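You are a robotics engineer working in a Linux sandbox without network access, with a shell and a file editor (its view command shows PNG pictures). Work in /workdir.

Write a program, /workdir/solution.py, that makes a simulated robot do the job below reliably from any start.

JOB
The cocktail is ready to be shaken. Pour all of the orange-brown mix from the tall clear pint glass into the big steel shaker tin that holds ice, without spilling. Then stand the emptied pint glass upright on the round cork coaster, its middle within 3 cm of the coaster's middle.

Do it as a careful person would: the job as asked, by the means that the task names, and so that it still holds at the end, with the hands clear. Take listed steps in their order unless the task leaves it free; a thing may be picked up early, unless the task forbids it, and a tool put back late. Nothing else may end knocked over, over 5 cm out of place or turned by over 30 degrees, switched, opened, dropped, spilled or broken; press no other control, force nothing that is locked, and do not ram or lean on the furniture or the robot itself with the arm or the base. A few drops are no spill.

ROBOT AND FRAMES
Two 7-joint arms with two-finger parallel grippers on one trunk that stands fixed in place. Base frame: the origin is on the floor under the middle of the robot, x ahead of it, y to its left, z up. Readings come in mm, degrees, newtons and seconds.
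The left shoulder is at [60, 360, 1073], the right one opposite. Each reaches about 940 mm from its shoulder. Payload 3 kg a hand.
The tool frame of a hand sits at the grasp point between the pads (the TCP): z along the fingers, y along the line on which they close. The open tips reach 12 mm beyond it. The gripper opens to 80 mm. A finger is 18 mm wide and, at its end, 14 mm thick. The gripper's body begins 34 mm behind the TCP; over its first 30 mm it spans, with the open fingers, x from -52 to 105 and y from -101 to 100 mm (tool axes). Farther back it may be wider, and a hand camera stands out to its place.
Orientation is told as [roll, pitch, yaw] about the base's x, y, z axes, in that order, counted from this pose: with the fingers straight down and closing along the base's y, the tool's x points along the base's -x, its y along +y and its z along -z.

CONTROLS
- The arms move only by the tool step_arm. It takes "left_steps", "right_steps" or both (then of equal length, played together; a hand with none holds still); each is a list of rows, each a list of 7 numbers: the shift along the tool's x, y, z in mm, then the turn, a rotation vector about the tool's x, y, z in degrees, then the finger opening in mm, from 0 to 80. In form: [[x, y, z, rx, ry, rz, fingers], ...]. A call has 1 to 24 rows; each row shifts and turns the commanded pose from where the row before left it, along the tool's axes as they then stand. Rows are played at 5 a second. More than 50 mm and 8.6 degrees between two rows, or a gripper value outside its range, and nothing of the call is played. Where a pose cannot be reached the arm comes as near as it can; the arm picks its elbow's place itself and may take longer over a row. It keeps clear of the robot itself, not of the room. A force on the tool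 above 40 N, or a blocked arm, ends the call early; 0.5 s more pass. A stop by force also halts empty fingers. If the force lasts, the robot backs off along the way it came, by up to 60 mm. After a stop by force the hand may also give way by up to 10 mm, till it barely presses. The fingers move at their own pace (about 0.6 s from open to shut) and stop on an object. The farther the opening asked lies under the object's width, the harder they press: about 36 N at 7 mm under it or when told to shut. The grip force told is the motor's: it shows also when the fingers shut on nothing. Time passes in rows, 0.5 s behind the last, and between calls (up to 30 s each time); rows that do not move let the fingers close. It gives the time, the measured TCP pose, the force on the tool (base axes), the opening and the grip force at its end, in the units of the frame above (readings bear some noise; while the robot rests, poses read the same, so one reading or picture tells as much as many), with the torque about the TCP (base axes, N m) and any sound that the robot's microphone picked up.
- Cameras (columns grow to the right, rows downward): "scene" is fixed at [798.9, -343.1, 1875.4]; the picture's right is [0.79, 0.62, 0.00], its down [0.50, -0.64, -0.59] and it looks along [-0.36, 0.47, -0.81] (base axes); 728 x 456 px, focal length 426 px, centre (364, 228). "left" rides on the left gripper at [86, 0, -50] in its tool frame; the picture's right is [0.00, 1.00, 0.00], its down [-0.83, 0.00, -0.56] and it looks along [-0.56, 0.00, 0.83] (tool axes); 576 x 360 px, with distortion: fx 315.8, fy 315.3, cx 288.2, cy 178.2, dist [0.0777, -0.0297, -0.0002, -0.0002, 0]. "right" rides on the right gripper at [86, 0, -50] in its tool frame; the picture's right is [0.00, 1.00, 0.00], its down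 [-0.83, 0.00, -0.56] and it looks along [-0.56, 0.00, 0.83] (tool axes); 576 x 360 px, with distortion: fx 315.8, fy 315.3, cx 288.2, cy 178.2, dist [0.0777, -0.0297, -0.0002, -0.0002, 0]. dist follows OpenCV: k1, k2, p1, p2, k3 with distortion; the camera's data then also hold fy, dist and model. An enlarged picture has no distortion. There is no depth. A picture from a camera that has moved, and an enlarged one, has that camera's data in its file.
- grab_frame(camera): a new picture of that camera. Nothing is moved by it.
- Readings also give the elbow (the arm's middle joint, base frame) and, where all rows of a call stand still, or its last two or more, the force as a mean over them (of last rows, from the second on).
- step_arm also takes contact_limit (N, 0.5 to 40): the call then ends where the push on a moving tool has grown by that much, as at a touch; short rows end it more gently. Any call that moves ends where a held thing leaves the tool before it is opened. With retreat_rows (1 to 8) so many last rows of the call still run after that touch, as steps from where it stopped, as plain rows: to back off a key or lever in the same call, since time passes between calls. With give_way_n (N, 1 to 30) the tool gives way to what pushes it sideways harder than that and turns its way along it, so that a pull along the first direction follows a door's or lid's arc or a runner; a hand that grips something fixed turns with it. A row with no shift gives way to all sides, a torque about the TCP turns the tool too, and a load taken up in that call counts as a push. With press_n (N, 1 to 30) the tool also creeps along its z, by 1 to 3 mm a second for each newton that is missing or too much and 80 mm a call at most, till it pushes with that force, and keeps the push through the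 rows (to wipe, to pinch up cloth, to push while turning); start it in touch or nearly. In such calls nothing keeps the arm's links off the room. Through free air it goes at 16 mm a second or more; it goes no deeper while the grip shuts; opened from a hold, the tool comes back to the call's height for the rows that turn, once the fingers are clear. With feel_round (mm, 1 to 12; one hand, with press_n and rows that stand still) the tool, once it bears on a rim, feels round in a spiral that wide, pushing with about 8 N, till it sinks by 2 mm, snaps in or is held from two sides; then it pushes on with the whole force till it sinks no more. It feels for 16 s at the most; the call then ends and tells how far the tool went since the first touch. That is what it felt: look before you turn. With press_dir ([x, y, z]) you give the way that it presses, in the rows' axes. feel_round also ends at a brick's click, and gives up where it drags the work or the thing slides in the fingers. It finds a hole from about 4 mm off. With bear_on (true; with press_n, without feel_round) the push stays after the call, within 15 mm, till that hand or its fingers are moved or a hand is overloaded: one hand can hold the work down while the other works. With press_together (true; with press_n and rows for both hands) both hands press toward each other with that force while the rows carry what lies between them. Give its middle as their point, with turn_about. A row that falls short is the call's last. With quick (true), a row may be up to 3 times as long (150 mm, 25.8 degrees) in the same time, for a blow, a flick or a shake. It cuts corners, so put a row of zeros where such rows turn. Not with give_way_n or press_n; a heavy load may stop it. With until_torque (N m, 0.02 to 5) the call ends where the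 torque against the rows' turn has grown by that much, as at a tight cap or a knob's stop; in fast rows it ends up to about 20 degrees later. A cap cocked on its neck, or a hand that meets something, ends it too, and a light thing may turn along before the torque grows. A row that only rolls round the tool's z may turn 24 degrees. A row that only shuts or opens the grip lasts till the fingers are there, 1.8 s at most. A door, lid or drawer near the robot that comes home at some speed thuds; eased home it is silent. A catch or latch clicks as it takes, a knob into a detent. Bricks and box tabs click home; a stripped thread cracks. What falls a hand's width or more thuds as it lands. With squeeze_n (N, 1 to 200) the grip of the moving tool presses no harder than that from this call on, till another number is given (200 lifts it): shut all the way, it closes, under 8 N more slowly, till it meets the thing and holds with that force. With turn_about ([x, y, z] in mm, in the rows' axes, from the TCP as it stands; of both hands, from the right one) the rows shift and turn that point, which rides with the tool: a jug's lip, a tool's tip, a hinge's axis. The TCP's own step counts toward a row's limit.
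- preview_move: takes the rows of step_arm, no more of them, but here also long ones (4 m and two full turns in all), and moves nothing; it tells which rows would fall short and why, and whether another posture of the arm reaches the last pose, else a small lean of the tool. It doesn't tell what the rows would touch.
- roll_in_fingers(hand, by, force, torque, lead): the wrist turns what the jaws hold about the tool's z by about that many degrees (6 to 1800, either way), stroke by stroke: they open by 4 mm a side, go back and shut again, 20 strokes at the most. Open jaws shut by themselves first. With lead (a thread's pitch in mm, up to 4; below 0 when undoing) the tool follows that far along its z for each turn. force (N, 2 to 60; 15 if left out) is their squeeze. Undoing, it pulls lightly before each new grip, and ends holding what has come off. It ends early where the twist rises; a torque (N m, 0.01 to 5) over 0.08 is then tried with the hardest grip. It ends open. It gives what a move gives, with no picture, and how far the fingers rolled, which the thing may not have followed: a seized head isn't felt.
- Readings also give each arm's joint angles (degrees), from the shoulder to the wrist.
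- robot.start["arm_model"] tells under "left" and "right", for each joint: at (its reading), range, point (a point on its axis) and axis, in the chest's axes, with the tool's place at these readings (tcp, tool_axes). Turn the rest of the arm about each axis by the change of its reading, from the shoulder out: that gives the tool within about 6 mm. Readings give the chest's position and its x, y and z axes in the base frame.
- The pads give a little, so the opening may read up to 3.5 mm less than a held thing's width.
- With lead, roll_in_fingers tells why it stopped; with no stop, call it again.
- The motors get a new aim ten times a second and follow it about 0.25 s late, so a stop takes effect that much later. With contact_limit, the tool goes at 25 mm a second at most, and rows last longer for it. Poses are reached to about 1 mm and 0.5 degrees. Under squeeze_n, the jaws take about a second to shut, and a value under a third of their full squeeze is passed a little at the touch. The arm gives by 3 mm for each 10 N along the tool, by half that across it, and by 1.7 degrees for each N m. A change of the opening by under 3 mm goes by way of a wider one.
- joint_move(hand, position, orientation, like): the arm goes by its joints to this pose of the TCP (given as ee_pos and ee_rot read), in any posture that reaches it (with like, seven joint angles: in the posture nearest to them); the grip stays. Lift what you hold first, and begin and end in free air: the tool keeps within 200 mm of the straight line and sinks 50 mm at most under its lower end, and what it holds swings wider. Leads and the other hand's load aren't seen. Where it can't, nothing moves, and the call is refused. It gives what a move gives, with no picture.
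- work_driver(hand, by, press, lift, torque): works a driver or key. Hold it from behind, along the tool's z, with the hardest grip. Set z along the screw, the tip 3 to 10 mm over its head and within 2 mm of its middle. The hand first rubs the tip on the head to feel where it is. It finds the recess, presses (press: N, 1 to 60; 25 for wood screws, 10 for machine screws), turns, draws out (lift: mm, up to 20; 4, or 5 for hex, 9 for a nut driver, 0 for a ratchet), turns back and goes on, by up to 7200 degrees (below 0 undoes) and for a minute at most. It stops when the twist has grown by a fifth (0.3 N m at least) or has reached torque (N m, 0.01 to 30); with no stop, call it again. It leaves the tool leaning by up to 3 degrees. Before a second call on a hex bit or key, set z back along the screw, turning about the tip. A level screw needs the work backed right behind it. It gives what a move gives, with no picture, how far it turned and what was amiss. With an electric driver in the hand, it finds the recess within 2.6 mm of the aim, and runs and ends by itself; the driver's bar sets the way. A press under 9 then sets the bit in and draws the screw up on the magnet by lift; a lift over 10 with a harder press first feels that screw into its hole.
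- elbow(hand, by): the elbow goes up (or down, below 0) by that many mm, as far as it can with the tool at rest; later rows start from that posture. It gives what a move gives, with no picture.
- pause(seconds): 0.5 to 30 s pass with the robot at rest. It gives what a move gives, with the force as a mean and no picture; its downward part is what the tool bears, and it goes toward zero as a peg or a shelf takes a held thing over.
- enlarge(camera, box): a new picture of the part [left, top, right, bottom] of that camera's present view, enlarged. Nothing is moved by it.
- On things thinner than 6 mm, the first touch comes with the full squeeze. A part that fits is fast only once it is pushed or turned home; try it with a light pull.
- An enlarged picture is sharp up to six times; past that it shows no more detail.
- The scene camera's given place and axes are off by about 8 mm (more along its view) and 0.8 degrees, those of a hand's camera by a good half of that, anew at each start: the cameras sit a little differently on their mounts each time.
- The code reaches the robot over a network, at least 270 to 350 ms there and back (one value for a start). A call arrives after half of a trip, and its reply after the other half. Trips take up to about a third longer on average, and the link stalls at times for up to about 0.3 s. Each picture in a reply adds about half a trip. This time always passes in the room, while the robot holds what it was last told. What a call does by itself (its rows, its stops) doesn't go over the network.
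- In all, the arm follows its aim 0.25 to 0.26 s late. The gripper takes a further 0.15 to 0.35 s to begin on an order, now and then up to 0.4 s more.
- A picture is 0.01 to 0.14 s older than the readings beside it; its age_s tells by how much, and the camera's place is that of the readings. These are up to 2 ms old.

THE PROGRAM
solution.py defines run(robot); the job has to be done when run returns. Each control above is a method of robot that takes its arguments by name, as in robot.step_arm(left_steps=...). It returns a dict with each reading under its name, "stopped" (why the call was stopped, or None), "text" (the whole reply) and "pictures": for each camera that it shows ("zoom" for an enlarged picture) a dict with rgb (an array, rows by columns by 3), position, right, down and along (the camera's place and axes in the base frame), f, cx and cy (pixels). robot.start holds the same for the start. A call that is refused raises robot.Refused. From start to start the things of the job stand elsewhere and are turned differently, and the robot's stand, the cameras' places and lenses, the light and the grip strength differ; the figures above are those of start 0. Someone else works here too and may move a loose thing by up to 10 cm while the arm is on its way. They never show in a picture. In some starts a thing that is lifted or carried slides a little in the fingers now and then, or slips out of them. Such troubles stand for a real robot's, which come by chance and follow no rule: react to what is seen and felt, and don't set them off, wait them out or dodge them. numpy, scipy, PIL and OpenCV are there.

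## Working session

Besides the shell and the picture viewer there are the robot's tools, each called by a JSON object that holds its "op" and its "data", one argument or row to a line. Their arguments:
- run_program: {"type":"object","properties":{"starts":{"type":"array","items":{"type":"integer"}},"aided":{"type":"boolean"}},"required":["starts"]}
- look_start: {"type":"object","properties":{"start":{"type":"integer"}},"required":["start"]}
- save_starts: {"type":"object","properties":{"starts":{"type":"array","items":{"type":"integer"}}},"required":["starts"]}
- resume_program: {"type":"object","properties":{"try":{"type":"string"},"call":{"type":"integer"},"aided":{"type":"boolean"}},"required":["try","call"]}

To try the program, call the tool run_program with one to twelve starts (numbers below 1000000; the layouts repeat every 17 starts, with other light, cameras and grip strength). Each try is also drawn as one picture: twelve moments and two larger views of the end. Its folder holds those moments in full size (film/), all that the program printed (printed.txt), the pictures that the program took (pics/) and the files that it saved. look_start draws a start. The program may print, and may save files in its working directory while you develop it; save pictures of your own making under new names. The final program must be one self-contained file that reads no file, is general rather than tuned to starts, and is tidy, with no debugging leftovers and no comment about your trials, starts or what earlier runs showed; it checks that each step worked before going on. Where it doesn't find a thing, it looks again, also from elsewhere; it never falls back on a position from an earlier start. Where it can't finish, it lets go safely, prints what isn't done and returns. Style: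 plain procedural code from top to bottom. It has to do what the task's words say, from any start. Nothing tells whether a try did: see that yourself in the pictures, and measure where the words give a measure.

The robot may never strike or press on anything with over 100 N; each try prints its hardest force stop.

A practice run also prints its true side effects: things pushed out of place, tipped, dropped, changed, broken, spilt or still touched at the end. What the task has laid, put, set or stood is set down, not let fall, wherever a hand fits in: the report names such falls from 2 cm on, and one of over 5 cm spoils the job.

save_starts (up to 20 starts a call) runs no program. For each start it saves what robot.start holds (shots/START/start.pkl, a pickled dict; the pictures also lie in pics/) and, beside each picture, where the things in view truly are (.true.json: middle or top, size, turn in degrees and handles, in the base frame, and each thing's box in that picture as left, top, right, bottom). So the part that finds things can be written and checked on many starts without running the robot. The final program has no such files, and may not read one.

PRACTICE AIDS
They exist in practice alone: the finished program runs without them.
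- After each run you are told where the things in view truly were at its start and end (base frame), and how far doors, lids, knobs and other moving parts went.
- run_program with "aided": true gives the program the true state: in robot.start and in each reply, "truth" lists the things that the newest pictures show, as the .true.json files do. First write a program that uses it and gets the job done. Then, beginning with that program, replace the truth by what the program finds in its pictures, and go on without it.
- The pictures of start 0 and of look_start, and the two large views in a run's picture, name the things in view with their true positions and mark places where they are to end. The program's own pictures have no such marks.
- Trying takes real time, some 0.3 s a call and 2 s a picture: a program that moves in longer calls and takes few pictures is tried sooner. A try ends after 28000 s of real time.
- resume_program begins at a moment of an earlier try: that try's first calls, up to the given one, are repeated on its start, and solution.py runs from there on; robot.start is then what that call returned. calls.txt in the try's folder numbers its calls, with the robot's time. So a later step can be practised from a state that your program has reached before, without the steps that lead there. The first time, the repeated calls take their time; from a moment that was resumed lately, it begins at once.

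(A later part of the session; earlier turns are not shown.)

View /workdir/dev/v.png

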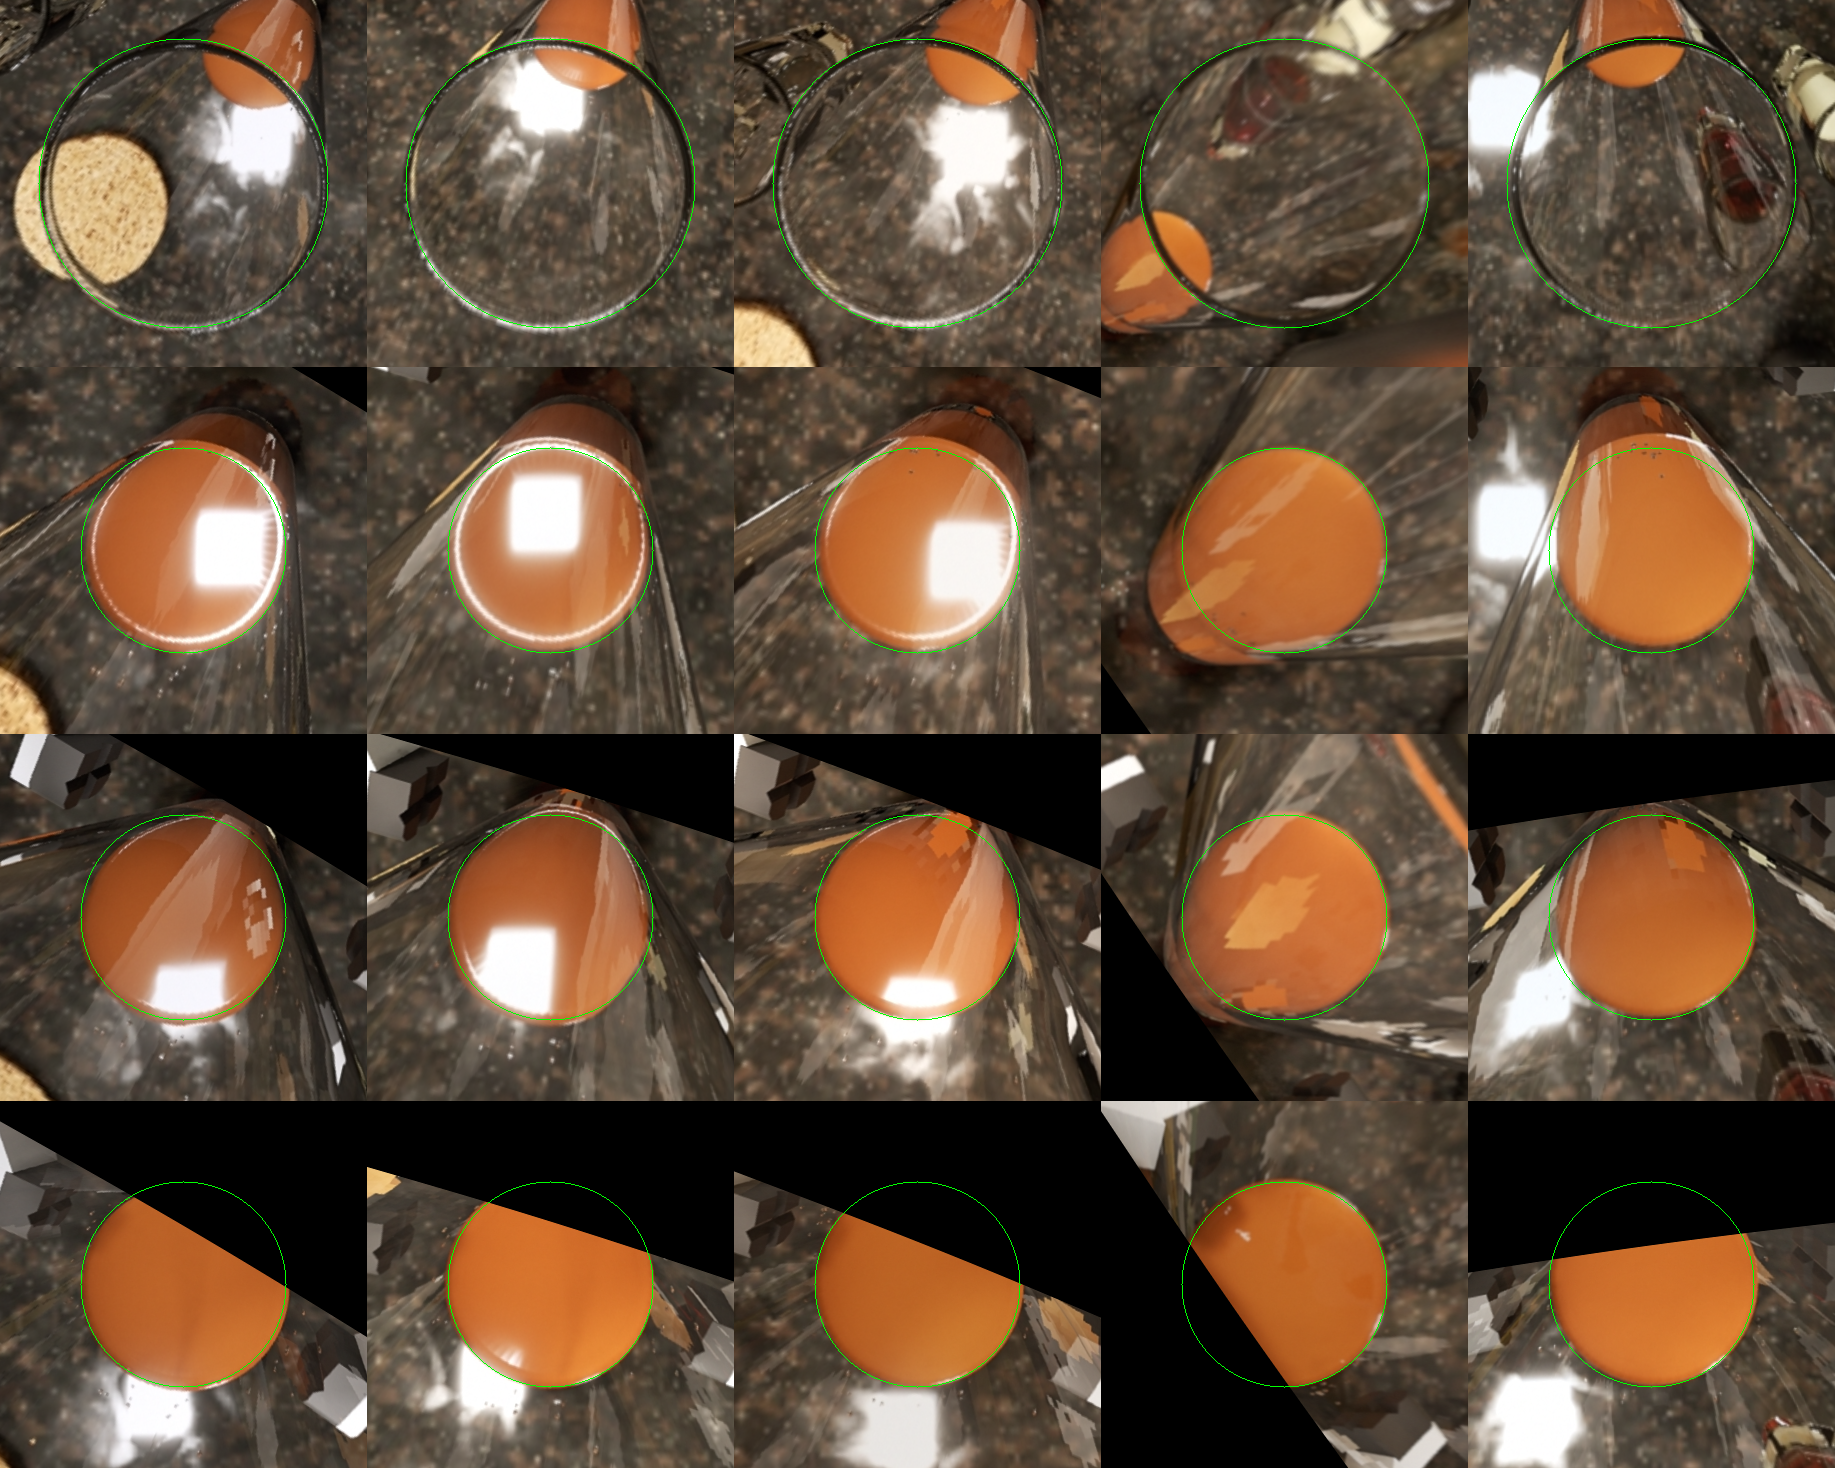

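```bash
cd /workdir; ls; ls dev runs; cat dev/p_head.py dev/p_arm.py dev/p_move.py
```

```text
dev
pics
runs
shots
solution.py
start0
dev:
base.py
cal.pkl
e1.py
e2.py
e3.py
e4.py
k1.py
k2.py
k3.py
kin.py
m0.png
m1.png
m2.png
meas.py
mont.py
p_arm.py
p_cam.py
p_find.py
p_head.py
p_move.py
summ.py
t1.py
t2.py
t3.py
t4.py
v.png
v1.png

runs:
002_start4
003_start0
004_start0
005_start1
005_start10
005_start14
005_start2
005_start3
005_start7
"""Pour the mix from the pint glass into the shaker tin, then stand the glass on the coaster.

Lengths are in mm, angles in degrees, places in the robot's base frame.
"""
import cv2
import numpy as np
from scipy import ndimage
from scipy.optimize import least_squares, minimize
from scipy.spatial.transform import Rotation

# The things of the job.
GLASS_HEIGHT, GLASS_RIM, GLASS_FOOT = 147.0, 43.5, 29.5
TIN_HEIGHT, TIN_RIM, TIN_FOOT = 178.0, 48.5, 31.0
COASTER_HEIGHT, COASTER_RADIUS = 6.0, 50.0

# The rim is wider than the gripper opens, so the glass is held low, from the side, camera on top.
GRIP_HEIGHT = 66.0      # of the TCP over the glass's foot
GRIP_AHEAD = 10.0       # of the glass's axis before the TCP
GRIP_PITCH = 15.0       # of the fingers under the level
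OPEN, SHUT = 80.0, 0.0

UP = np.array([0.0, 0.0, 1.0])
FINGERS_DOWN = np.diag([-1.0, 1.0, -1.0])


# ---------------------------------------------------------------- geometry

def unit(v):
    return np.asarray(v, float) / np.linalg.norm(v)


def level(heading):
    """The level unit vector of a heading."""
    return np.array([np.cos(np.radians(heading)), np.sin(np.radians(heading)), 0.0])


def turn(axis, angle):
    """The rotation by an angle about a unit axis."""
    return cv2.Rodrigues(np.asarray(axis, float) * np.radians(angle))[0]


def rotvec(rot):
    return Rotation.from_matrix(rot).as_rotvec()


def facing(heading, pitch=GRIP_PITCH):
    """Tool axes with the fingers along a heading, pitched down, and the camera on top."""
    c, s = np.cos(np.radians(pitch)), np.sin(np.radians(pitch))
    z, x = level(heading) * c - UP * s, level(heading) * s + UP * c
    return np.stack([x, np.cross(z, x), z], 1)


def grip_pose(foot, heading, back=0.0, up=0.0):
    """The tool's pose on a glass whose foot is at the given place, or drawn back and up from there."""
    return foot - level(heading) * (GRIP_AHEAD + back) + UP * (GRIP_HEIGHT + up), facing(heading)


def tool_pose(reply, hand="right"):
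    rot = Rotation.from_euler("xyz", reply[hand + "_ee_rot"], degrees=True).as_matrix()
    return np.array(reply[hand + "_ee_pos"], float), rot @ FINGERS_DOWN


def glass_radius(height):
    return GLASS_FOOT + (GLASS_RIM - GLASS_FOOT) * height / GLASS_HEIGHT


# ---------------------------------------------------------------- the right arm's model

def arm_model(start):
    """The right arm's joints, and balls (link, middle, radius) that cover its forearm and hand."""
    model = start["arm_model"]["right"]
    chest = np.array(start["chest position"])
    points = np.array(model["point"]) + chest
    axes = np.array([unit(a) for a in model["axis"]])
    tcp = np.array(model["tcp"]) + chest
    tool = Rotation.from_matrix(np.array(model["tool_axes"]).T).as_matrix()
    wrist, along, across, fingers = points[5], axes[4], axes[5], tool[:, 2]
    knuckle = points[6] - fingers * ((points[6] - wrist) @ fingers)
    balls = [(3, points[3], 65), (4, wrist - along * 290, 62), (4, wrist - along * 220, 60),
             (4, wrist - along * 170 + across * 45, 50), (4, wrist - along * 100 + across * 85, 32),
             (4, wrist + across * 55, 55), (4, wrist + across * 80, 52), (5, wrist, 55),
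             (5, knuckle - fingers * 10, 52), (5, knuckle + fingers * 25, 50)]
    hand = [((0, 0, -135), 48), ((-45, -45, -130), 28), ((-41, 0, -55), 18), ((-41, 0, -72), 18),
            ((88, 0, -65), 21), ((0, 88, -112), 16)]
    hand += [((0, y, z), 19) for y in range(-84, 85, 21) for z in (-51, -70, -88)]
    hand += [((0, side * y, z), r) for side in (-1, 1) for y, z, r in ((46, 2, 11), (53, -20, 14))]
    balls += [(6, tcp + tool @ np.array(middle, float), r) for middle, r in hand]
    return {"at": np.array(model["at"]), "range": np.array(model["range"]), "points": points, "axes": axes,
            "tcp": tcp, "tool": tool, "link": np.array([b[0] for b in balls]),
            "middle": np.array([b[1] for b in balls]), "radius": np.array([b[2] for b in balls], float)}


def link_moves(arm, joints):
    """Each link's rotation and shift from where it is in the model."""
    rot, shift, rots, shifts = np.eye(3), np.zeros(3), [], []
    for point, axis, angle in zip(arm["points"], arm["axes"], joints - arm["at"]):
        step = turn(axis, angle)
        rot, shift = rot @ step, rot @ (point - step @ point) + shift
        rots.append(rot)
        shifts.append(shift)
    return np.array(rots), np.array(shifts)


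def solve_arm(arm, pose, joints):
    """The joint angles near the given ones that reach a pose, or None."""
    joints = np.array(joints, float)
    low, high = arm["range"][:, 0] + 3, arm["range"][:, 1] - 3
    for _ in range(40):
        rots, shifts = link_moves(arm, joints)
        tcp, tool = rots[6] @ arm["tcp"] + shifts[6], rots[6] @ arm["tool"]
        error = np.r_[(pose[0] - tcp) / 300, rotvec(pose[1] @ tool.T)]
        if np.linalg.norm(error) < 2e-3:
            return joints
        axes = np.einsum("ijk,ik->ij", rots, arm["axes"])
        points = np.einsum("ijk,ik->ij", rots, arm["points"]) + shifts
        jacobian = np.r_[np.cross(axes, tcp - points).T / 300, axes.T]
        for _ in range(3):
            step = np.degrees(jacobian.T @ np.linalg.solve(jacobian @ jacobian.T + 1e-3 * np.eye(6), error))
            at_end = ((joints <= low) & (step < 0)) | ((joints >= high) & (step > 0))
            if not at_end.any():
                break
            jacobian[:, at_end] = 0
        joints = np.clip(joints + step * min(1.0, 25 / (np.abs(step).max() + 1e-9)), low, high)
    return None


def arm_balls(arm, joints):
    rots, shifts = link_moves(arm, np.asarray(joints, float))
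    middles = np.einsum("ijk,ik->ij", rots[arm["link"]], arm["middle"]) + shifts[arm["link"]]
    return np.c_[middles, arm["radius"]]


def joint_margin(arm, joints):
    return np.minimum(joints - arm["range"][:, 0], arm["range"][:, 1] - joints).min()


def bearing(arm, place):
    """The heading from the shoulder to a place."""
    return np.degrees(np.arctan2(*(place - arm["points"][0])[1::-1]))


def posture(arm, pose, heading):
    """Joint angles for a pose with the elbow high and the wrist above the tool, or None.

    The wrist cannot point the fingers straight away from the shoulder in this posture, so headings
    are counted from the bearing leftward, once round: from about 20 to about 340 degrees.
    """
    toward = bearing(arm, pose[0])
    swing = (heading - toward) % 360
    wrist = [np.interp(swing, [20, 90, 180, 270, 340], row)
             for row in ([140, 70, 0, -70, -140], [40, 95, 140, 95, 40], [25, 45, 0, -45, -25])]
    return solve_arm(arm, pose, [toward + np.interp(swing, [20, 340], [-5, 15]), 15, -15, 120, *wrist])


# ---------------------------------------------------------------- moving

def rows_along(pose, path, grip, step=45.0):
    """The rows that take the tool from a pose through a list of poses."""
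    (place, rot), rows = pose, []
    for next_place, next_rot in path:
        spin = np.degrees(rotvec(rot.T @ next_rot))
        count = max(1, int(np.ceil(max(np.linalg.norm(next_place - place) / step, np.linalg.norm(spin) / 8.5))))
        for _ in range(count):
            rows.append([float(v) for v in (*(rot.T @ (next_place - place) / count), *(spin / count), grip)])
            rot = rot @ Rotation.from_rotvec(spin / count, degrees=True).as_matrix()
        place = next_place
    return rows


def follow(robot, job, path, grip, step=45.0, hand="right", **options):
    """Move along a list of poses; tell whether the tool got to the last one."""
    rows = rows_along(tool_pose(job["now"], hand), path, grip, step)
    for part in np.array_split(rows, -(-len(rows) // 24)):
        job["now"] = robot.step_arm(**{hand + "_steps": part.tolist()}, **options)
        if job["now"]["stopped"]:
            return False
    return is_at(job, path[-1], hand)


def is_at(job, pose, hand="right"):
    place, rot = tool_pose(job["now"], hand)
    return np.linalg.norm(place - pose[0]) < 6 and np.degrees(np.linalg.norm(rotvec(rot.T @ pose[1]))) < 2.5


def swing_to(robot, job, pose, joints):
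    """Take the empty right hand to a pose by its joints; tell whether it got there."""
    angles = Rotation.from_matrix(pose[1] @ FINGERS_DOWN).as_euler("xyz", degrees=True)
    try:
        job["now"] = robot.joint_move(hand="right", position=pose[0].tolist(), orientation=angles.tolist(),
                                      like=np.asarray(joints).tolist())
    except robot.Refused:
        return False
    return is_at(job, pose)


def set_fingers(robot, job, grip):
    job["now"] = robot.step_arm(right_steps=[[0, 0, 0, 0, 0, 0, grip]] * 3)
```

```bash
cd /workdir; cat dev/p_cam.py dev/p_find.py dev/e4.py
```

```text
# ---------------------------------------------------------------- cameras

def camera(picture, mount=np.zeros(6)):
    """A picture with its camera's data, corrected by the mount's shift and turn (in camera axes)."""
    axes = np.stack([picture["right"], picture["down"], picture["along"]], 1)
    return {"rgb": picture["rgb"], "place": picture["position"] + axes @ mount[:3],
            "axes": axes @ cv2.Rodrigues(np.radians(mount[3:]))[0],
            "lens": np.array([[picture["f"], 0, picture["cx"]], [0, picture.get("fy", picture["f"]), picture["cy"]],
                              [0, 0, 1.0]]),
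            "dist": np.array(picture.get("dist", np.zeros(5)), float)}


def project(view, points):
    """The pixels of points; those behind the camera or far aside land outside the picture."""
    local = (np.asarray(points, float) - view["place"]) @ view["axes"]
    depth = np.maximum(local[..., 2], 1e-6)
    x, y = local[..., 0] / depth, local[..., 1] / depth
    rr = np.minimum(x * x + y * y, 1.5)
    k1, k2, p1, p2, k3 = view["dist"]
    scale = 1 + rr * (k1 + rr * (k2 + rr * k3))
    x, y = np.clip(x, -3, 3), np.clip(y, -3, 3)
    x, y = x * scale + 2 * p1 * x * y + p2 * (rr + 2 * x * x), y * scale + p1 * (rr + 2 * y * y) + 2 * p2 * x * y
    lens = view["lens"]
    return np.stack([lens[0, 0] * x + lens[0, 2] - 0.5, lens[1, 1] * y + lens[1, 2] - 0.5], -1)


def sight_lines(view, pixels):
    """The directions in which pixels look, in camera axes."""
    flat = cv2.undistortPoints(np.asarray(pixels, float).reshape(-1, 1, 2) + 0.5, view["lens"], view["dist"])
    return np.c_[flat.reshape(-1, 2), np.ones(len(flat))]


def on_level(view, lines, height):
    """Where sight lines meet a level plane."""
    rays = lines @ view["axes"].T
    return view["place"] + rays * ((height - view["place"][2]) / np.minimum(rays[:, 2], -1e-3))[:, None]


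def sample(image, pixels):
    """An image's values at a table of pixels."""
    return cv2.remap(image, pixels[..., 0].astype(np.float32), pixels[..., 1].astype(np.float32), cv2.INTER_LINEAR)


def gray(rgb):
    return cv2.cvtColor(rgb, cv2.COLOR_RGB2GRAY)


def shown(view, pixels):
    """Whether pixels lie in a hand camera's picture and clear of the two fingers in its lower corners."""
    rows, cols = view["rgb"].shape[:2]
    u, v = pixels[..., 0], pixels[..., 1]
    lens = view["lens"]
    fingers = ((v - lens[1, 2]) / lens[1, 1] > 0.27) & (np.abs(u - lens[0, 2]) / lens[0, 0] > 0.33)
    return (u > 1) & (u < cols - 2) & (v > 1) & (v < rows - 2) & ~fingers


def features(picture):
    """The sight lines and descriptors of the specks in a hand camera's picture."""
    view = camera(picture)
    points, descriptors = cv2.SIFT_create(2500, contrastThreshold=0.01).detectAndCompute(gray(picture["rgb"]), None)
    if descriptors is None:
        return np.zeros((0, 3)), np.zeros((0, 128), np.float32)
    pixels = np.array([p.pt for p in points]) - 0.25
    keep = shown(view, pixels)
    return sight_lines(view, pixels)[keep], descriptors[keep]


def match(first, second):
    """The pairs of sight lines that show the same speck in two pictures."""
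    if min(len(first[0]), len(second[0])) < 2:
        return np.zeros((0, 3)), np.zeros((0, 3))
    pairs = [(a.queryIdx, a.trainIdx) for a, b in cv2.BFMatcher().knnMatch(first[1], second[1], k=2)
             if a.distance < 0.75 * b.distance]
    pairs = np.array(pairs, int).reshape(-1, 2)
    return first[0][pairs[:, 0]], second[0][pairs[:, 1]]


def calibrate(pictures, specks):
    """The counter's height and the camera's mount, from specks of the counter seen in several pictures."""
    pairs = [(pictures[i], pictures[j], *match(specks[i], specks[j])) for j in range(len(pictures)) for i in range(j)]

    def misses(x):
        return np.concatenate([(on_level(camera(a, x[1:]), lines_a, x[0]) - on_level(camera(b, x[1:]), lines_b, x[0]))
                               [:, :2] for a, b, lines_a, lines_b in pairs])

    top = min(p["position"][2] for p in pictures)
    height = max(np.arange(top - 900, top - 200, 5.0),
                 key=lambda z: (np.linalg.norm(misses(np.r_[z, np.zeros(6)]), axis=1) < 10).sum())
    x = np.r_[height, np.zeros(6)]
    for reach in (25.0, 5.0, 2.5):
        good = np.linalg.norm(misses(x), axis=1) < reach
        if good.sum() < 100:
            return None
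        x = least_squares(lambda x: np.r_[misses(x)[good].ravel(), x[1:4] / 6, x[4:] / 0.6], x, loss="soft_l1").x
    return x[0], x[1:]


def locate_camera(picture, views, specks, counter):
    """The mount of another camera, from specks of the counter that known views show too."""
    own = features(picture)
    pairs = [(view, *match(own, theirs)) for view, theirs in zip(views, specks)]
    lines = np.concatenate([mine for _, mine, _ in pairs])
    places = np.concatenate([on_level(view, theirs, counter) for view, _, theirs in pairs])

    def misses(mount):
        return (on_level(camera(picture, mount), lines, counter) - places)[:, :2]

    mount = np.zeros(6)
    for reach in (30.0, 6.0, 3.0):
        good = np.linalg.norm(misses(mount), axis=1) < reach
        if good.sum() < 15:
            return None
        mount = least_squares(lambda m: np.r_[misses(m)[good].ravel(), m[:3] / 5, m[3:] / 0.5], mount,
                              loss="soft_l1").x
    return mount


# ---------------------------------------------------------------- finding the things

def blur(image, sigma):
    return cv2.GaussianBlur(image, (0, 0), sigma)


def patch(middle, reach, cell):
    """A square table of points on the level plane through a middle."""
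    steps = np.arange(-int(reach / cell), int(reach / cell) + 1) * cell
    return middle + np.stack([*np.meshgrid(steps, steps, indexing="ij"), np.zeros((len(steps),) * 2)], -1)


def flat_view(view, points):
    """The colours that a view shows at a table of points, and where it shows them."""
    pixels = project(view, points)
    return sample(view["rgb"], pixels).astype(np.float32), shown(view, pixels)


def offsets(radius, cell):
    steps = np.arange(-int(radius / cell) - 1, int(radius / cell) + 2) * cell
    x, y = np.meshgrid(steps, steps, indexing="ij")
    return x + 1j * y


def around(image, kernel):
    """The kernel's weighted mean of an image round each cell."""
    kernel = (kernel / np.abs(kernel).sum()).astype(np.float32)
    return cv2.filter2D(image.astype(np.float32), -1, kernel, borderType=cv2.BORDER_CONSTANT)


def ring_votes(image, seen, cell, radii, width):
    """For each cell, how well the image's edges run along circles round it, and how much of them is seen."""
    image = blur(image, 0.8)
    slope = cv2.Sobel(image, cv2.CV_32F, 0, 1) + 1j * cv2.Sobel(image, cv2.CV_32F, 1, 0)
    seen = cv2.erode(seen.astype(np.uint8), np.ones((5, 5))) > 0
    floor = np.median(np.abs(slope[seen])) if seen.any() else 1.0
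    edges = np.where(seen, slope ** 2 / (np.abs(slope) ** 2 + floor ** 2 + 1e-6), 0)
    offset = offsets(max(radii) + 3 * width, cell)
    ring = sum(np.exp(-0.5 * ((np.abs(offset) - radius) / width) ** 2) for radius in radii)
    along = ring * np.exp(2j * np.angle(offset))
    votes = sum(around(e, k) * np.abs(k).sum() for e, k in ((edges.real, along.real), (edges.imag, along.imag)))
    return votes / ring.sum(), around(seen, ring)


def brightness(colours):
    return np.log(colours.mean(-1) + 15)


def rim_score(views, points, cell, radii, width):
    """For each point, how clearly the views show a level rim round it: about 0 for none, up to 1."""
    votes, shares = 0.0, 0.0
    for view in views:
        colours, seen = flat_view(view, points)
        vote, share = ring_votes(brightness(colours), seen, cell, radii, width)
        votes, shares = votes + vote, shares + share
    return votes / np.maximum(shares, min(2.0, 0.8 * len(views)))


def peak(points, score):
    index = np.unravel_index(np.argmax(score), score.shape)
    return points[index], float(score[index])


def mix_colour(colours):
    """Where colours are the strong orange of the mix."""
    r, g, b = np.moveaxis(np.asarray(colours, np.float32), -1, 0)
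    return (r > 90) & (b < 0.52 * r) & (g > b + 0.15 * (r - b)) & (g < b + 0.64 * (r - b))


def cork_colour(colours):
    """Where colours are the light tan of cork."""
    r, g, b = np.moveaxis(np.asarray(colours, np.float32), -1, 0)
    return (r > 150) & (b < 0.92 * r) & (b > 0.3 * r) & (g > b + 0.45 * (r - b))


import pickle
CL=np.array([(434,-156,37,79),(481,-211,27,66),(438,-345,37,79),(466,214,27,66),(505,161,27,66),(412,298,22,122),(430,428,42,263),(530,478,37,306),(690,335,48,100),(675,215,48,178),(450,-620,90,70)],float)
def clear(S,cl):
    dr=np.maximum(0,np.hypot(S[:,None,0]-cl[:,0],S[:,None,1]-cl[:,1])-cl[:,2]);dz=np.maximum(0,S[:,None,2]-910-cl[:,3])
    return min((np.hypot(dr,dz)-S[:,None,3]).min(),(S[:10,2]-S[:10,3]).min()-910)
TR={};LOG=[]
def note(r):
    for t in r.get('truth') or []:
        if t['name'] in('pint mixing glass','coaster','steel shaker tin'):
            if t['name'] in TR and np.linalg.norm(np.array(t['centre'])-TR[t['name']])>12 and not (t['name'][0]=='p' and t['centre'][2]>986): print('MOVED',t,TR[t['name']])
            TR[t['name']]=np.array(t['centre'],float)
def snap(robot,job,cam,tag):
    z=robot.grab_frame(camera=cam);note(z);r=job['now']
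    LOG.append(dict(tag=tag,cam=cam,pic=z['pictures'][cam],now={k:v for k,v in r.items() if k not in('pictures',)},truth=dict(TR),all=z.get('truth')))
    print(tag,r['time_s'],r['right_ee_pos'],'gap',r['right_finger_gap'],'F',r['right_force'],'q',r['right_joint angles'],r['stopped'],[(t['centre'],t['tilt']) for t in z.get('truth') or [] if t['name'][0]=='p'])
def best_heading(arm,foot,cl,swings):
    out=[]
    for s in swings:
        h=bearing(arm,foot)+s;q=posture(arm,grip_pose(foot,h),h)
        if q is None: continue
        q2=solve_arm(arm,grip_pose(foot,h,50),q)
        if q2 is None or solve_arm(arm,grip_pose(foot,h,-20,260),q) is None: continue
        out.append((min(clear(arm_balls(arm,q),cl),clear(arm_balls(arm,q2),cl),45)+min(joint_margin(arm,q),25)*.3-(15 if s<180 else 0),s,h))
    print('best',max(out));return max(out)[1:]
def carry(robot,job,arm,foot0,h0,foot1,h1):
    s0=(h0-bearing(arm,foot0))%360;s1=(h1-bearing(arm,foot1))%360
    pts=[(foot0,s0),(foot1,s1)]
    if (s0<180)!=(s1<180):
        hub=np.array([420,-200,foot0[2]]);pts=[(foot0,s0),(hub,np.clip(s0,70,290)),(hub,np.clip(s1,70,290)),(foot1,s1)]
    path=[]
    for (a,sa),(b,sb) in zip(pts,pts[1:]):
        n=int(max(np.linalg.norm(b-a)/25,abs(sb-sa)/6))+2
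        for t in np.linspace(0,1,n)[1:]:
            p=a+(b-a)*t;path.append(grip_pose(p,bearing(arm,p)+sa+(sb-sa)*t))
    print('carry',follow(robot,job,path,SHUT))
def run(robot):
    try: run1(robot)
    finally: pickle.dump(dict(start={k:v for k,v in robot.start.items()},log=LOG),open('log.pkl','wb'))
def run1(robot):
    job={'now':robot.start};note(robot.start);arm=arm_model(robot.start)
    print(follow(robot,job,[(np.array([480,420,1460.]),turn(UP,-45)@FINGERS_DOWN)],OPEN,hand='left'))
    snap(robot,job,'left','watch')
    for i,(x,y,h,p) in enumerate([(400,-260,-15,56),(620,-260,-45,56),(620,60,-10,56),(400,60,15,56),(360,-100,0,28)]):
        R=facing(h,p);pose=(np.array([x,y,1420.])-R@[86,0,-50],R)
        if i==0: ok=swing_to(robot,job,pose,posture(arm,pose,h))
        else: ok=follow(robot,job,[pose],OPEN)
        snap(robot,job,'right','survey%d %s'%(i,ok))
    T=TR['steel shaker tin'].copy();cl=CL.copy();cl[:,:2]+=T[:2]-[675,215]
    for attempt in range(3):
        G=np.r_[TR['pint mixing glass'][:2],910]
        s,h=best_heading(arm,G,cl,range(25,340,5))
        pose=grip_pose(G,h,70,260);print(swing_to(robot,job,pose,posture(arm,pose,h)));snap(robot,job,'right','high')
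        moved=lambda:np.linalg.norm(TR['pint mixing glass'][:2]-G[:2])>3
        if moved(): continue
        follow(robot,job,[grip_pose(G,h,65,105)],OPEN);snap(robot,job,'right','hover')
        if not moved():
            follow(robot,job,[grip_pose(G,h,50,60),grip_pose(G,h,50,0)],OPEN,20);snap(robot,job,'right','low')
        if not moved():
            follow(robot,job,[grip_pose(G,h,22,0)],OPEN,10);snap(robot,job,'right','near')
        if not moved(): break
        follow(robot,job,[grip_pose(G,h,50,0),grip_pose(G,h,50,260)],OPEN,30)
    follow(robot,job,[grip_pose(G,h)],OPEN,6);snap(robot,job,'right','in')
    set_fingers(robot,job,SHUT)
    follow(robot,job,[grip_pose(G,h,0,20)],SHUT,8);snap(robot,job,'right','lifted')
    follow(robot,job,[grip_pose(G,h,0,205)],SHUT,25);snap(robot,job,'right','up')
    def pp(phi):
        R=facing(hp);l=level(hp+90);lip=R.T@(level(hp)*10+l*43.5+[0,0,81])
        Rp=turn(np.cross(UP,l),phi)@R
        d=np.interp(phi,[0,30,62],[100,65,20]);H=np.interp(phi,[0,45,75,100],[70,50,24,16])
        return np.array([T[0],T[1],1088+H])-l*d-level(hp)*4-Rp@lip,Rp
    foot=G+UP*205
    for attempt in range(3):
        T=TR['steel shaker tin'].copy();hp=bearing(arm,T)+328
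        ready=pp(0)[0]+level(hp)*10;ready[2]=1115
        carry(robot,job,arm,foot,h,ready,hp);foot,h=ready,hp
        snap(robot,job,'left','tin')
        if np.linalg.norm(T-TR['steel shaker tin'])<3: break
    follow(robot,job,[pp(0)],SHUT,25);snap(robot,job,'right','ready')
    print(follow(robot,job,[pp(a) for a in range(4,61,4)],SHUT));snap(robot,job,'left','tilt60')
    print(follow(robot,job,[pp(a) for a in [64,70,78,86,94,102,110,118,126,132,135]],SHUT))
    job['now']=robot.pause(seconds=2);snap(robot,job,'right','poured')
    follow(robot,job,[pp(a) for a in range(132,-1,-6)],SHUT);snap(robot,job,'right','upright')
    follow(robot,job,[grip_pose(foot,h)],SHUT,25)
    for attempt in range(3):
        C=np.r_[TR['coaster'][:2],916];s,hc=best_heading(arm,C,cl,range(25,340,5))
        moved=lambda:np.linalg.norm(TR['coaster'][:2]-C[:2])>3
        carry(robot,job,arm,foot,h,C+UP*200,hc);foot,h=C+UP*200,hc;snap(robot,job,'right','over');snap(robot,job,'left','over')
        if moved(): continue
        follow(robot,job,[grip_pose(C,h,0,25)],SHUT,25);snap(robot,job,'right','overlow')
        if not moved(): break
        follow(robot,job,[grip_pose(foot,h)],SHUT,25)
    follow(robot,job,[grip_pose(C,h,0,-8)],SHUT,4,contact_limit=3);snap(robot,job,'right','set')
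    set_fingers(robot,job,OPEN)
    p,R=tool_pose(job['now'])
    follow(robot,job,[(p-level(h)*50,R)],OPEN,10);snap(robot,job,'right','back')
    follow(robot,job,[grip_pose(C,h,65,105)],OPEN,25);snap(robot,job,'right','check')
    follow(robot,job,[grip_pose(C,h,65,260)],OPEN);snap(robot,job,'left','end')
```

```bash
cd /workdir; cat dev/t2.py dev/t3.py dev/t4.py dev/mont.py; ls runs/005_start7 runs/005_start7/pics | head -60
```

```text
exec(open('dev/p_head.py').read());exec(open('dev/p_cam.py').read());import pickle,time
np.set_printoptions(linewidth=200,suppress=True,precision=2)
CAL={}
for s in (1,2,3,7,10,14):
    D=pickle.load(open(f'runs/005_start{s}/log.pkl','rb'));L=[l['pic'] for l in D['log'] if l['tag'].startswith('survey')]
    P=[D['start']['pictures']['right']]+L
    t=time.time();F=[features(p) for p in P]
    z,m=calibrate(P,F);print(s,z,m,time.time()-t)
    V=[camera(p,m) for p in P]
    st=[]
    for j in range(6):
        for i in range(j):
            a,b=match(F[i],F[j]);e=np.linalg.norm(on_level(V[i],a,z)-on_level(V[j],b,z),axis=1);st.append('%d%d:%d/%.1f'%(i,j,(e<2.5).sum(),np.median(e[e<2.5]) if (e<2.5).any() else 0))
    print('   ',*st)
    ml=locate_camera(D['log'][0]['pic'],V,F,z);print('   left',ml,locate_camera(D['start']['pictures']['left'],V,F,z))
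    print('   w/o start',*calibrate(P[1:],F[1:]))
    CAL[s]=(z,m,ml)
pickle.dump(CAL,open('dev/cal.pkl','wb'))
exec(open('dev/p_head.py').read());exec(open('dev/p_cam.py').read());import pickle,time
CAL=pickle.load(open('dev/cal.pkl','rb'))
CL=np.array([(434,-156,37,79),(481,-211,27,66),(438,-345,37,79),(466,214,27,66),(505,161,27,66),(412,298,22,122),(430,428,42,263),(530,478,37,306),(690,335,48,100),(675,215,48,178),(450,-620,90,70)],float)
X,Y=np.meshgrid(np.arange(220,940,2.),np.arange(-600,520,2.),indexing='ij')
out=[]
for s in (7,10,14):
    D=pickle.load(open(f'runs/005_start{s}/log.pkl','rb'));L=[l['pic'] for l in D['log'] if l['tag'].startswith('survey')]
    z,m,ml=CAL[s]
    V=[camera(p,m) for p in [D['start']['pictures']['right']]+L]+[camera(D['start']['pictures']['left'],ml),camera(D['log'][0]['pic'],ml)]
    G=np.stack([X,Y,X*0+z],-1)
    O=[];M=[];C=[]
    blur=lambda a,s:cv2.GaussianBlur(a,(0,0),s)
    for v in V:
        px=project(v,G);g=np.log(sample(gray(v['rgb']).astype(np.float32),px)+10);M.append(shown(v,px));C.append(sample(v['rgb'],px))
        h=blur(g,0.6)-blur(g,2.0);O.append(h)
    N=[]
    for j in range(len(V)):
        for i in range(j):
            n=blur(O[i]*O[j],2.2)/np.sqrt(blur(O[i]**2,2.2)*blur(O[j]**2,2.2)+1e-7)
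            N.append(np.where(M[i]&M[j],n,-1))
    N=np.sort(N,0)
    Cm=np.array(C,float);Cm[~np.array(M)]=np.nan;med=np.nan_to_num(np.nanmedian(Cm,0)).astype(np.uint8)[...,::-1].copy()
    ims=[med]+[cv2.applyColorMap((np.clip((n-0.5)*2,0,1)*255).astype(np.uint8),cv2.COLORMAP_VIRIDIS) for n in (N[-1],N[-2])]
    T=D['log'][0]['truth']['steel shaker tin']
    for im in ims:
        for c in CL: cv2.circle(im,(int((c[1]+T[1]-215+600)/2),int((c[0]+T[0]-675-220)/2)),int(c[2]/2),(0,0,255),1)
    out.append(np.hstack(ims))
cv2.imwrite('dev/v.png',np.vstack(out))
for f in ('head','cam','find'): exec(open(f'dev/p_{f}.py').read())
import pickle,time
np.set_printoptions(linewidth=200,suppress=True,precision=1)
CAL=pickle.load(open('dev/cal.pkl','rb'))
out=[]
for s in (1,2,3,7,10,14):
    D=pickle.load(open(f'runs/005_start{s}/log.pkl','rb'));L=[l['pic'] for l in D['log'] if l['tag'].startswith('survey')]
    z,m,ml=CAL[s];tr=D['log'][0]['truth']
    V=[camera(p,m) for p in [D['start']['pictures']['right']]+L]
    ims=[]
    for name,h,radii in (('steel shaker tin',178,[48]),('pint mixing glass',146,[42]),('coaster',6,[50])):
        t=time.time();P=patch(np.array([570,0,z+h]),440,2.);S=rim_score(V,P,2.,radii,1.5);p,v=peak(P,S)
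        S2=np.where(np.linalg.norm(P-p,axis=-1)>20,S,0)
        print(s,name,(p-tr[name])[:2],'%.2f second %.2f'%(v,S2.max()),'%.1fs'%(time.time()-t),[round(float(rim_score([w],patch(p,60,2.),2.,radii,1.5)[28:33,28:33].max()),2) for w in V])
    for l in D['log']:
        if l['tag'] in('high','hover') and s!=3:
            v=camera(l['pic'],m);G=l['truth']['pint mixing glass']
            for h,radii,w in ((146,[42],1.5),(146,[40.3,43.5],0.6),(145.5,[40.3,43.5],0.6)):
                P=patch(np.r_[G[:2],z+h],60,.5);p,sc=peak(P,rim_score([v],P,.5,radii,w));print('     ',l['tag'],h,radii,(p-G)[:2],'%.2f'%sc,end='')
            print()
            if l['tag']=='hover':
                im=flat_view(v,patch(np.r_[G[:2],z+146],55,.3))[0][...,::-1].astype(np.uint8).copy();cv2.circle(im,(183,183),145,(0,255,0),1);ims.append(im)
        if l['tag'] in('low','near','in') and s!=3:
            v=camera(l['pic'],m);G=l['truth']['pint mixing glass']
            im=flat_view(v,patch(np.r_[G[:2],z+48],55,.3))[0][...,::-1].astype(np.uint8).copy();cv2.circle(im,(183,183),103,(0,255,0),1);ims.append(im)
    if ims: out.append(np.vstack(ims))
cv2.imwrite('dev/v.png',np.hstack(out))
import cv2,glob,sys,numpy as np,os
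pat=sys.argv[1]; cols=int(sys.argv[2]); w=int(sys.argv[3])
f=sorted(sum([glob.glob(p) for p in pat.split(',')],[]))
if len(sys.argv)>4: f=eval('f['+sys.argv[4]+']')
h=w*5//8
ims=[]
for x in f:
    im=cv2.imread(x); s=min(w/im.shape[1],h/im.shape[0]); im=cv2.resize(im,None,fx=s,fy=s,interpolation=cv2.INTER_AREA)
    o=np.zeros((h,w,3),np.uint8);o[:im.shape[0],:im.shape[1]]=im[:h,:w]
    cv2.putText(o,x.split('/')[1][-10:]+' '+os.path.basename(x)[:-4],(5,16),0,0.5,(0,255,0),1);ims.append(o)
while len(ims)%cols: ims.append(ims[0]*0)
cv2.imwrite('/workdir/dev/v.png',np.vstack([np.hstack(ims[i:i+cols]) for i in range(0,len(ims),cols)]))
runs/005_start7:
calls.txt
film
film.png
log.pkl
pics
printed.txt
solution.py

runs/005_start7/pics:
000_left.json
000_left.png
000_right.json
000_right.png
000_scene.json
000_scene.png
002_left.json
002_left.png
005_right.json
005_right.png
007_right.json
007_right.png
010_right.json
010_right.png
012_right.json
012_right.png
015_right.json
015_right.png
017_right.json
017_right.png
020_right.json
020_right.png
022_right.json
022_right.png
024_right.json
024_right.png
027_right.json
027_right.png
030_right.json
030_right.png
033_right.json
033_right.png
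035_left.json
035_left.png
038_right.json
038_right.png
040_left.json
040_left.png
044_right.json
044_right.png
047_right.json
047_right.png
051_right.json
051_right.png
052_left.json
052_left.png
054_right.json
054_right.png
057_right.json
057_right.png
```

View /workdir/start0/pics/000_scene.png

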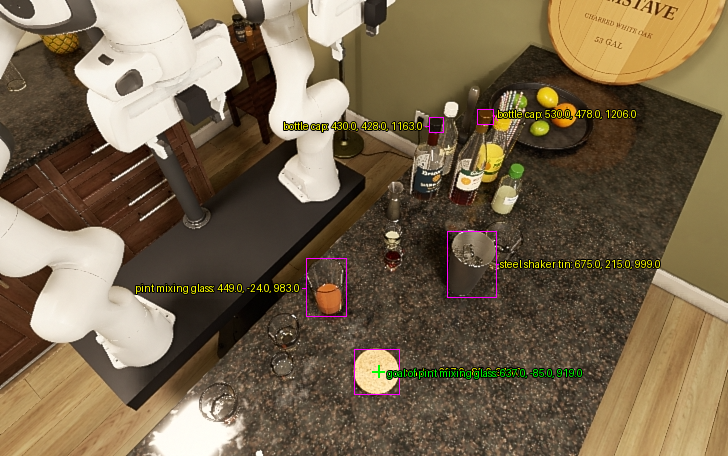

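```bash
cd /workdir; python3 dev/mont.py 'runs/005_start7/pics/*_left.png,runs/005_start7/pics/0[0-2]*_right.png' 4 480 '0:20'; cat runs/005_start7/calls.txt | cut -c1-150 | head -70
```

```text
1 2.1 s step_arm
2 2.4 s grab_frame
3 7.2 s joint_move
4 7.6 s grab_frame
5 10.6 s step_arm
6 10.9 s grab_frame
7 14.1 s step_arm
8 14.4 s grab_frame
9 17.2 s step_arm
10 17.6 s grab_frame
11 19.4 s step_arm
12 19.8 s grab_frame
13 23.8 s joint_move
14 24.1 s grab_frame
15 26.0 s step_arm
16 26.3 s grab_frame
17 28.6 s step_arm
18 28.9 s grab_frame
19 30.6 s step_arm
20 30.9 s grab_frame
21 32.8 s step_arm
22 33.2 s grab_frame
23 35.2 s step_arm
24 36.7 s step_arm
25 37.0 s grab_frame
26 39.7 s step_arm
27 40.1 s grab_frame
28 43.9 s step_arm
29 44.2 s grab_frame
30 46.3 s step_arm
31 46.6 s grab_frame
32 50.7 s step_arm
33 51.0 s grab_frame
34 54.3 s step_arm
35 57.1 s pause
36 57.5 s grab_frame
37 63.1 s step_arm
38 63.5 s grab_frame
39 66.0 s step_arm
40 70.1 s step_arm
41 70.5 s grab_frame
42 71.0 s grab_frame
43 73.4 s step_arm
44 73.8 s grab_frame
45 76.9 s step_arm
46 77.4 s grab_frame
47 79.4 s step_arm
48 81.3 s step_arm
49 81.6 s grab_frame
50 83.7 s step_arm
51 84.0 s grab_frame
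52 85.8 s step_arm
53 86.1 s grab_frame
```

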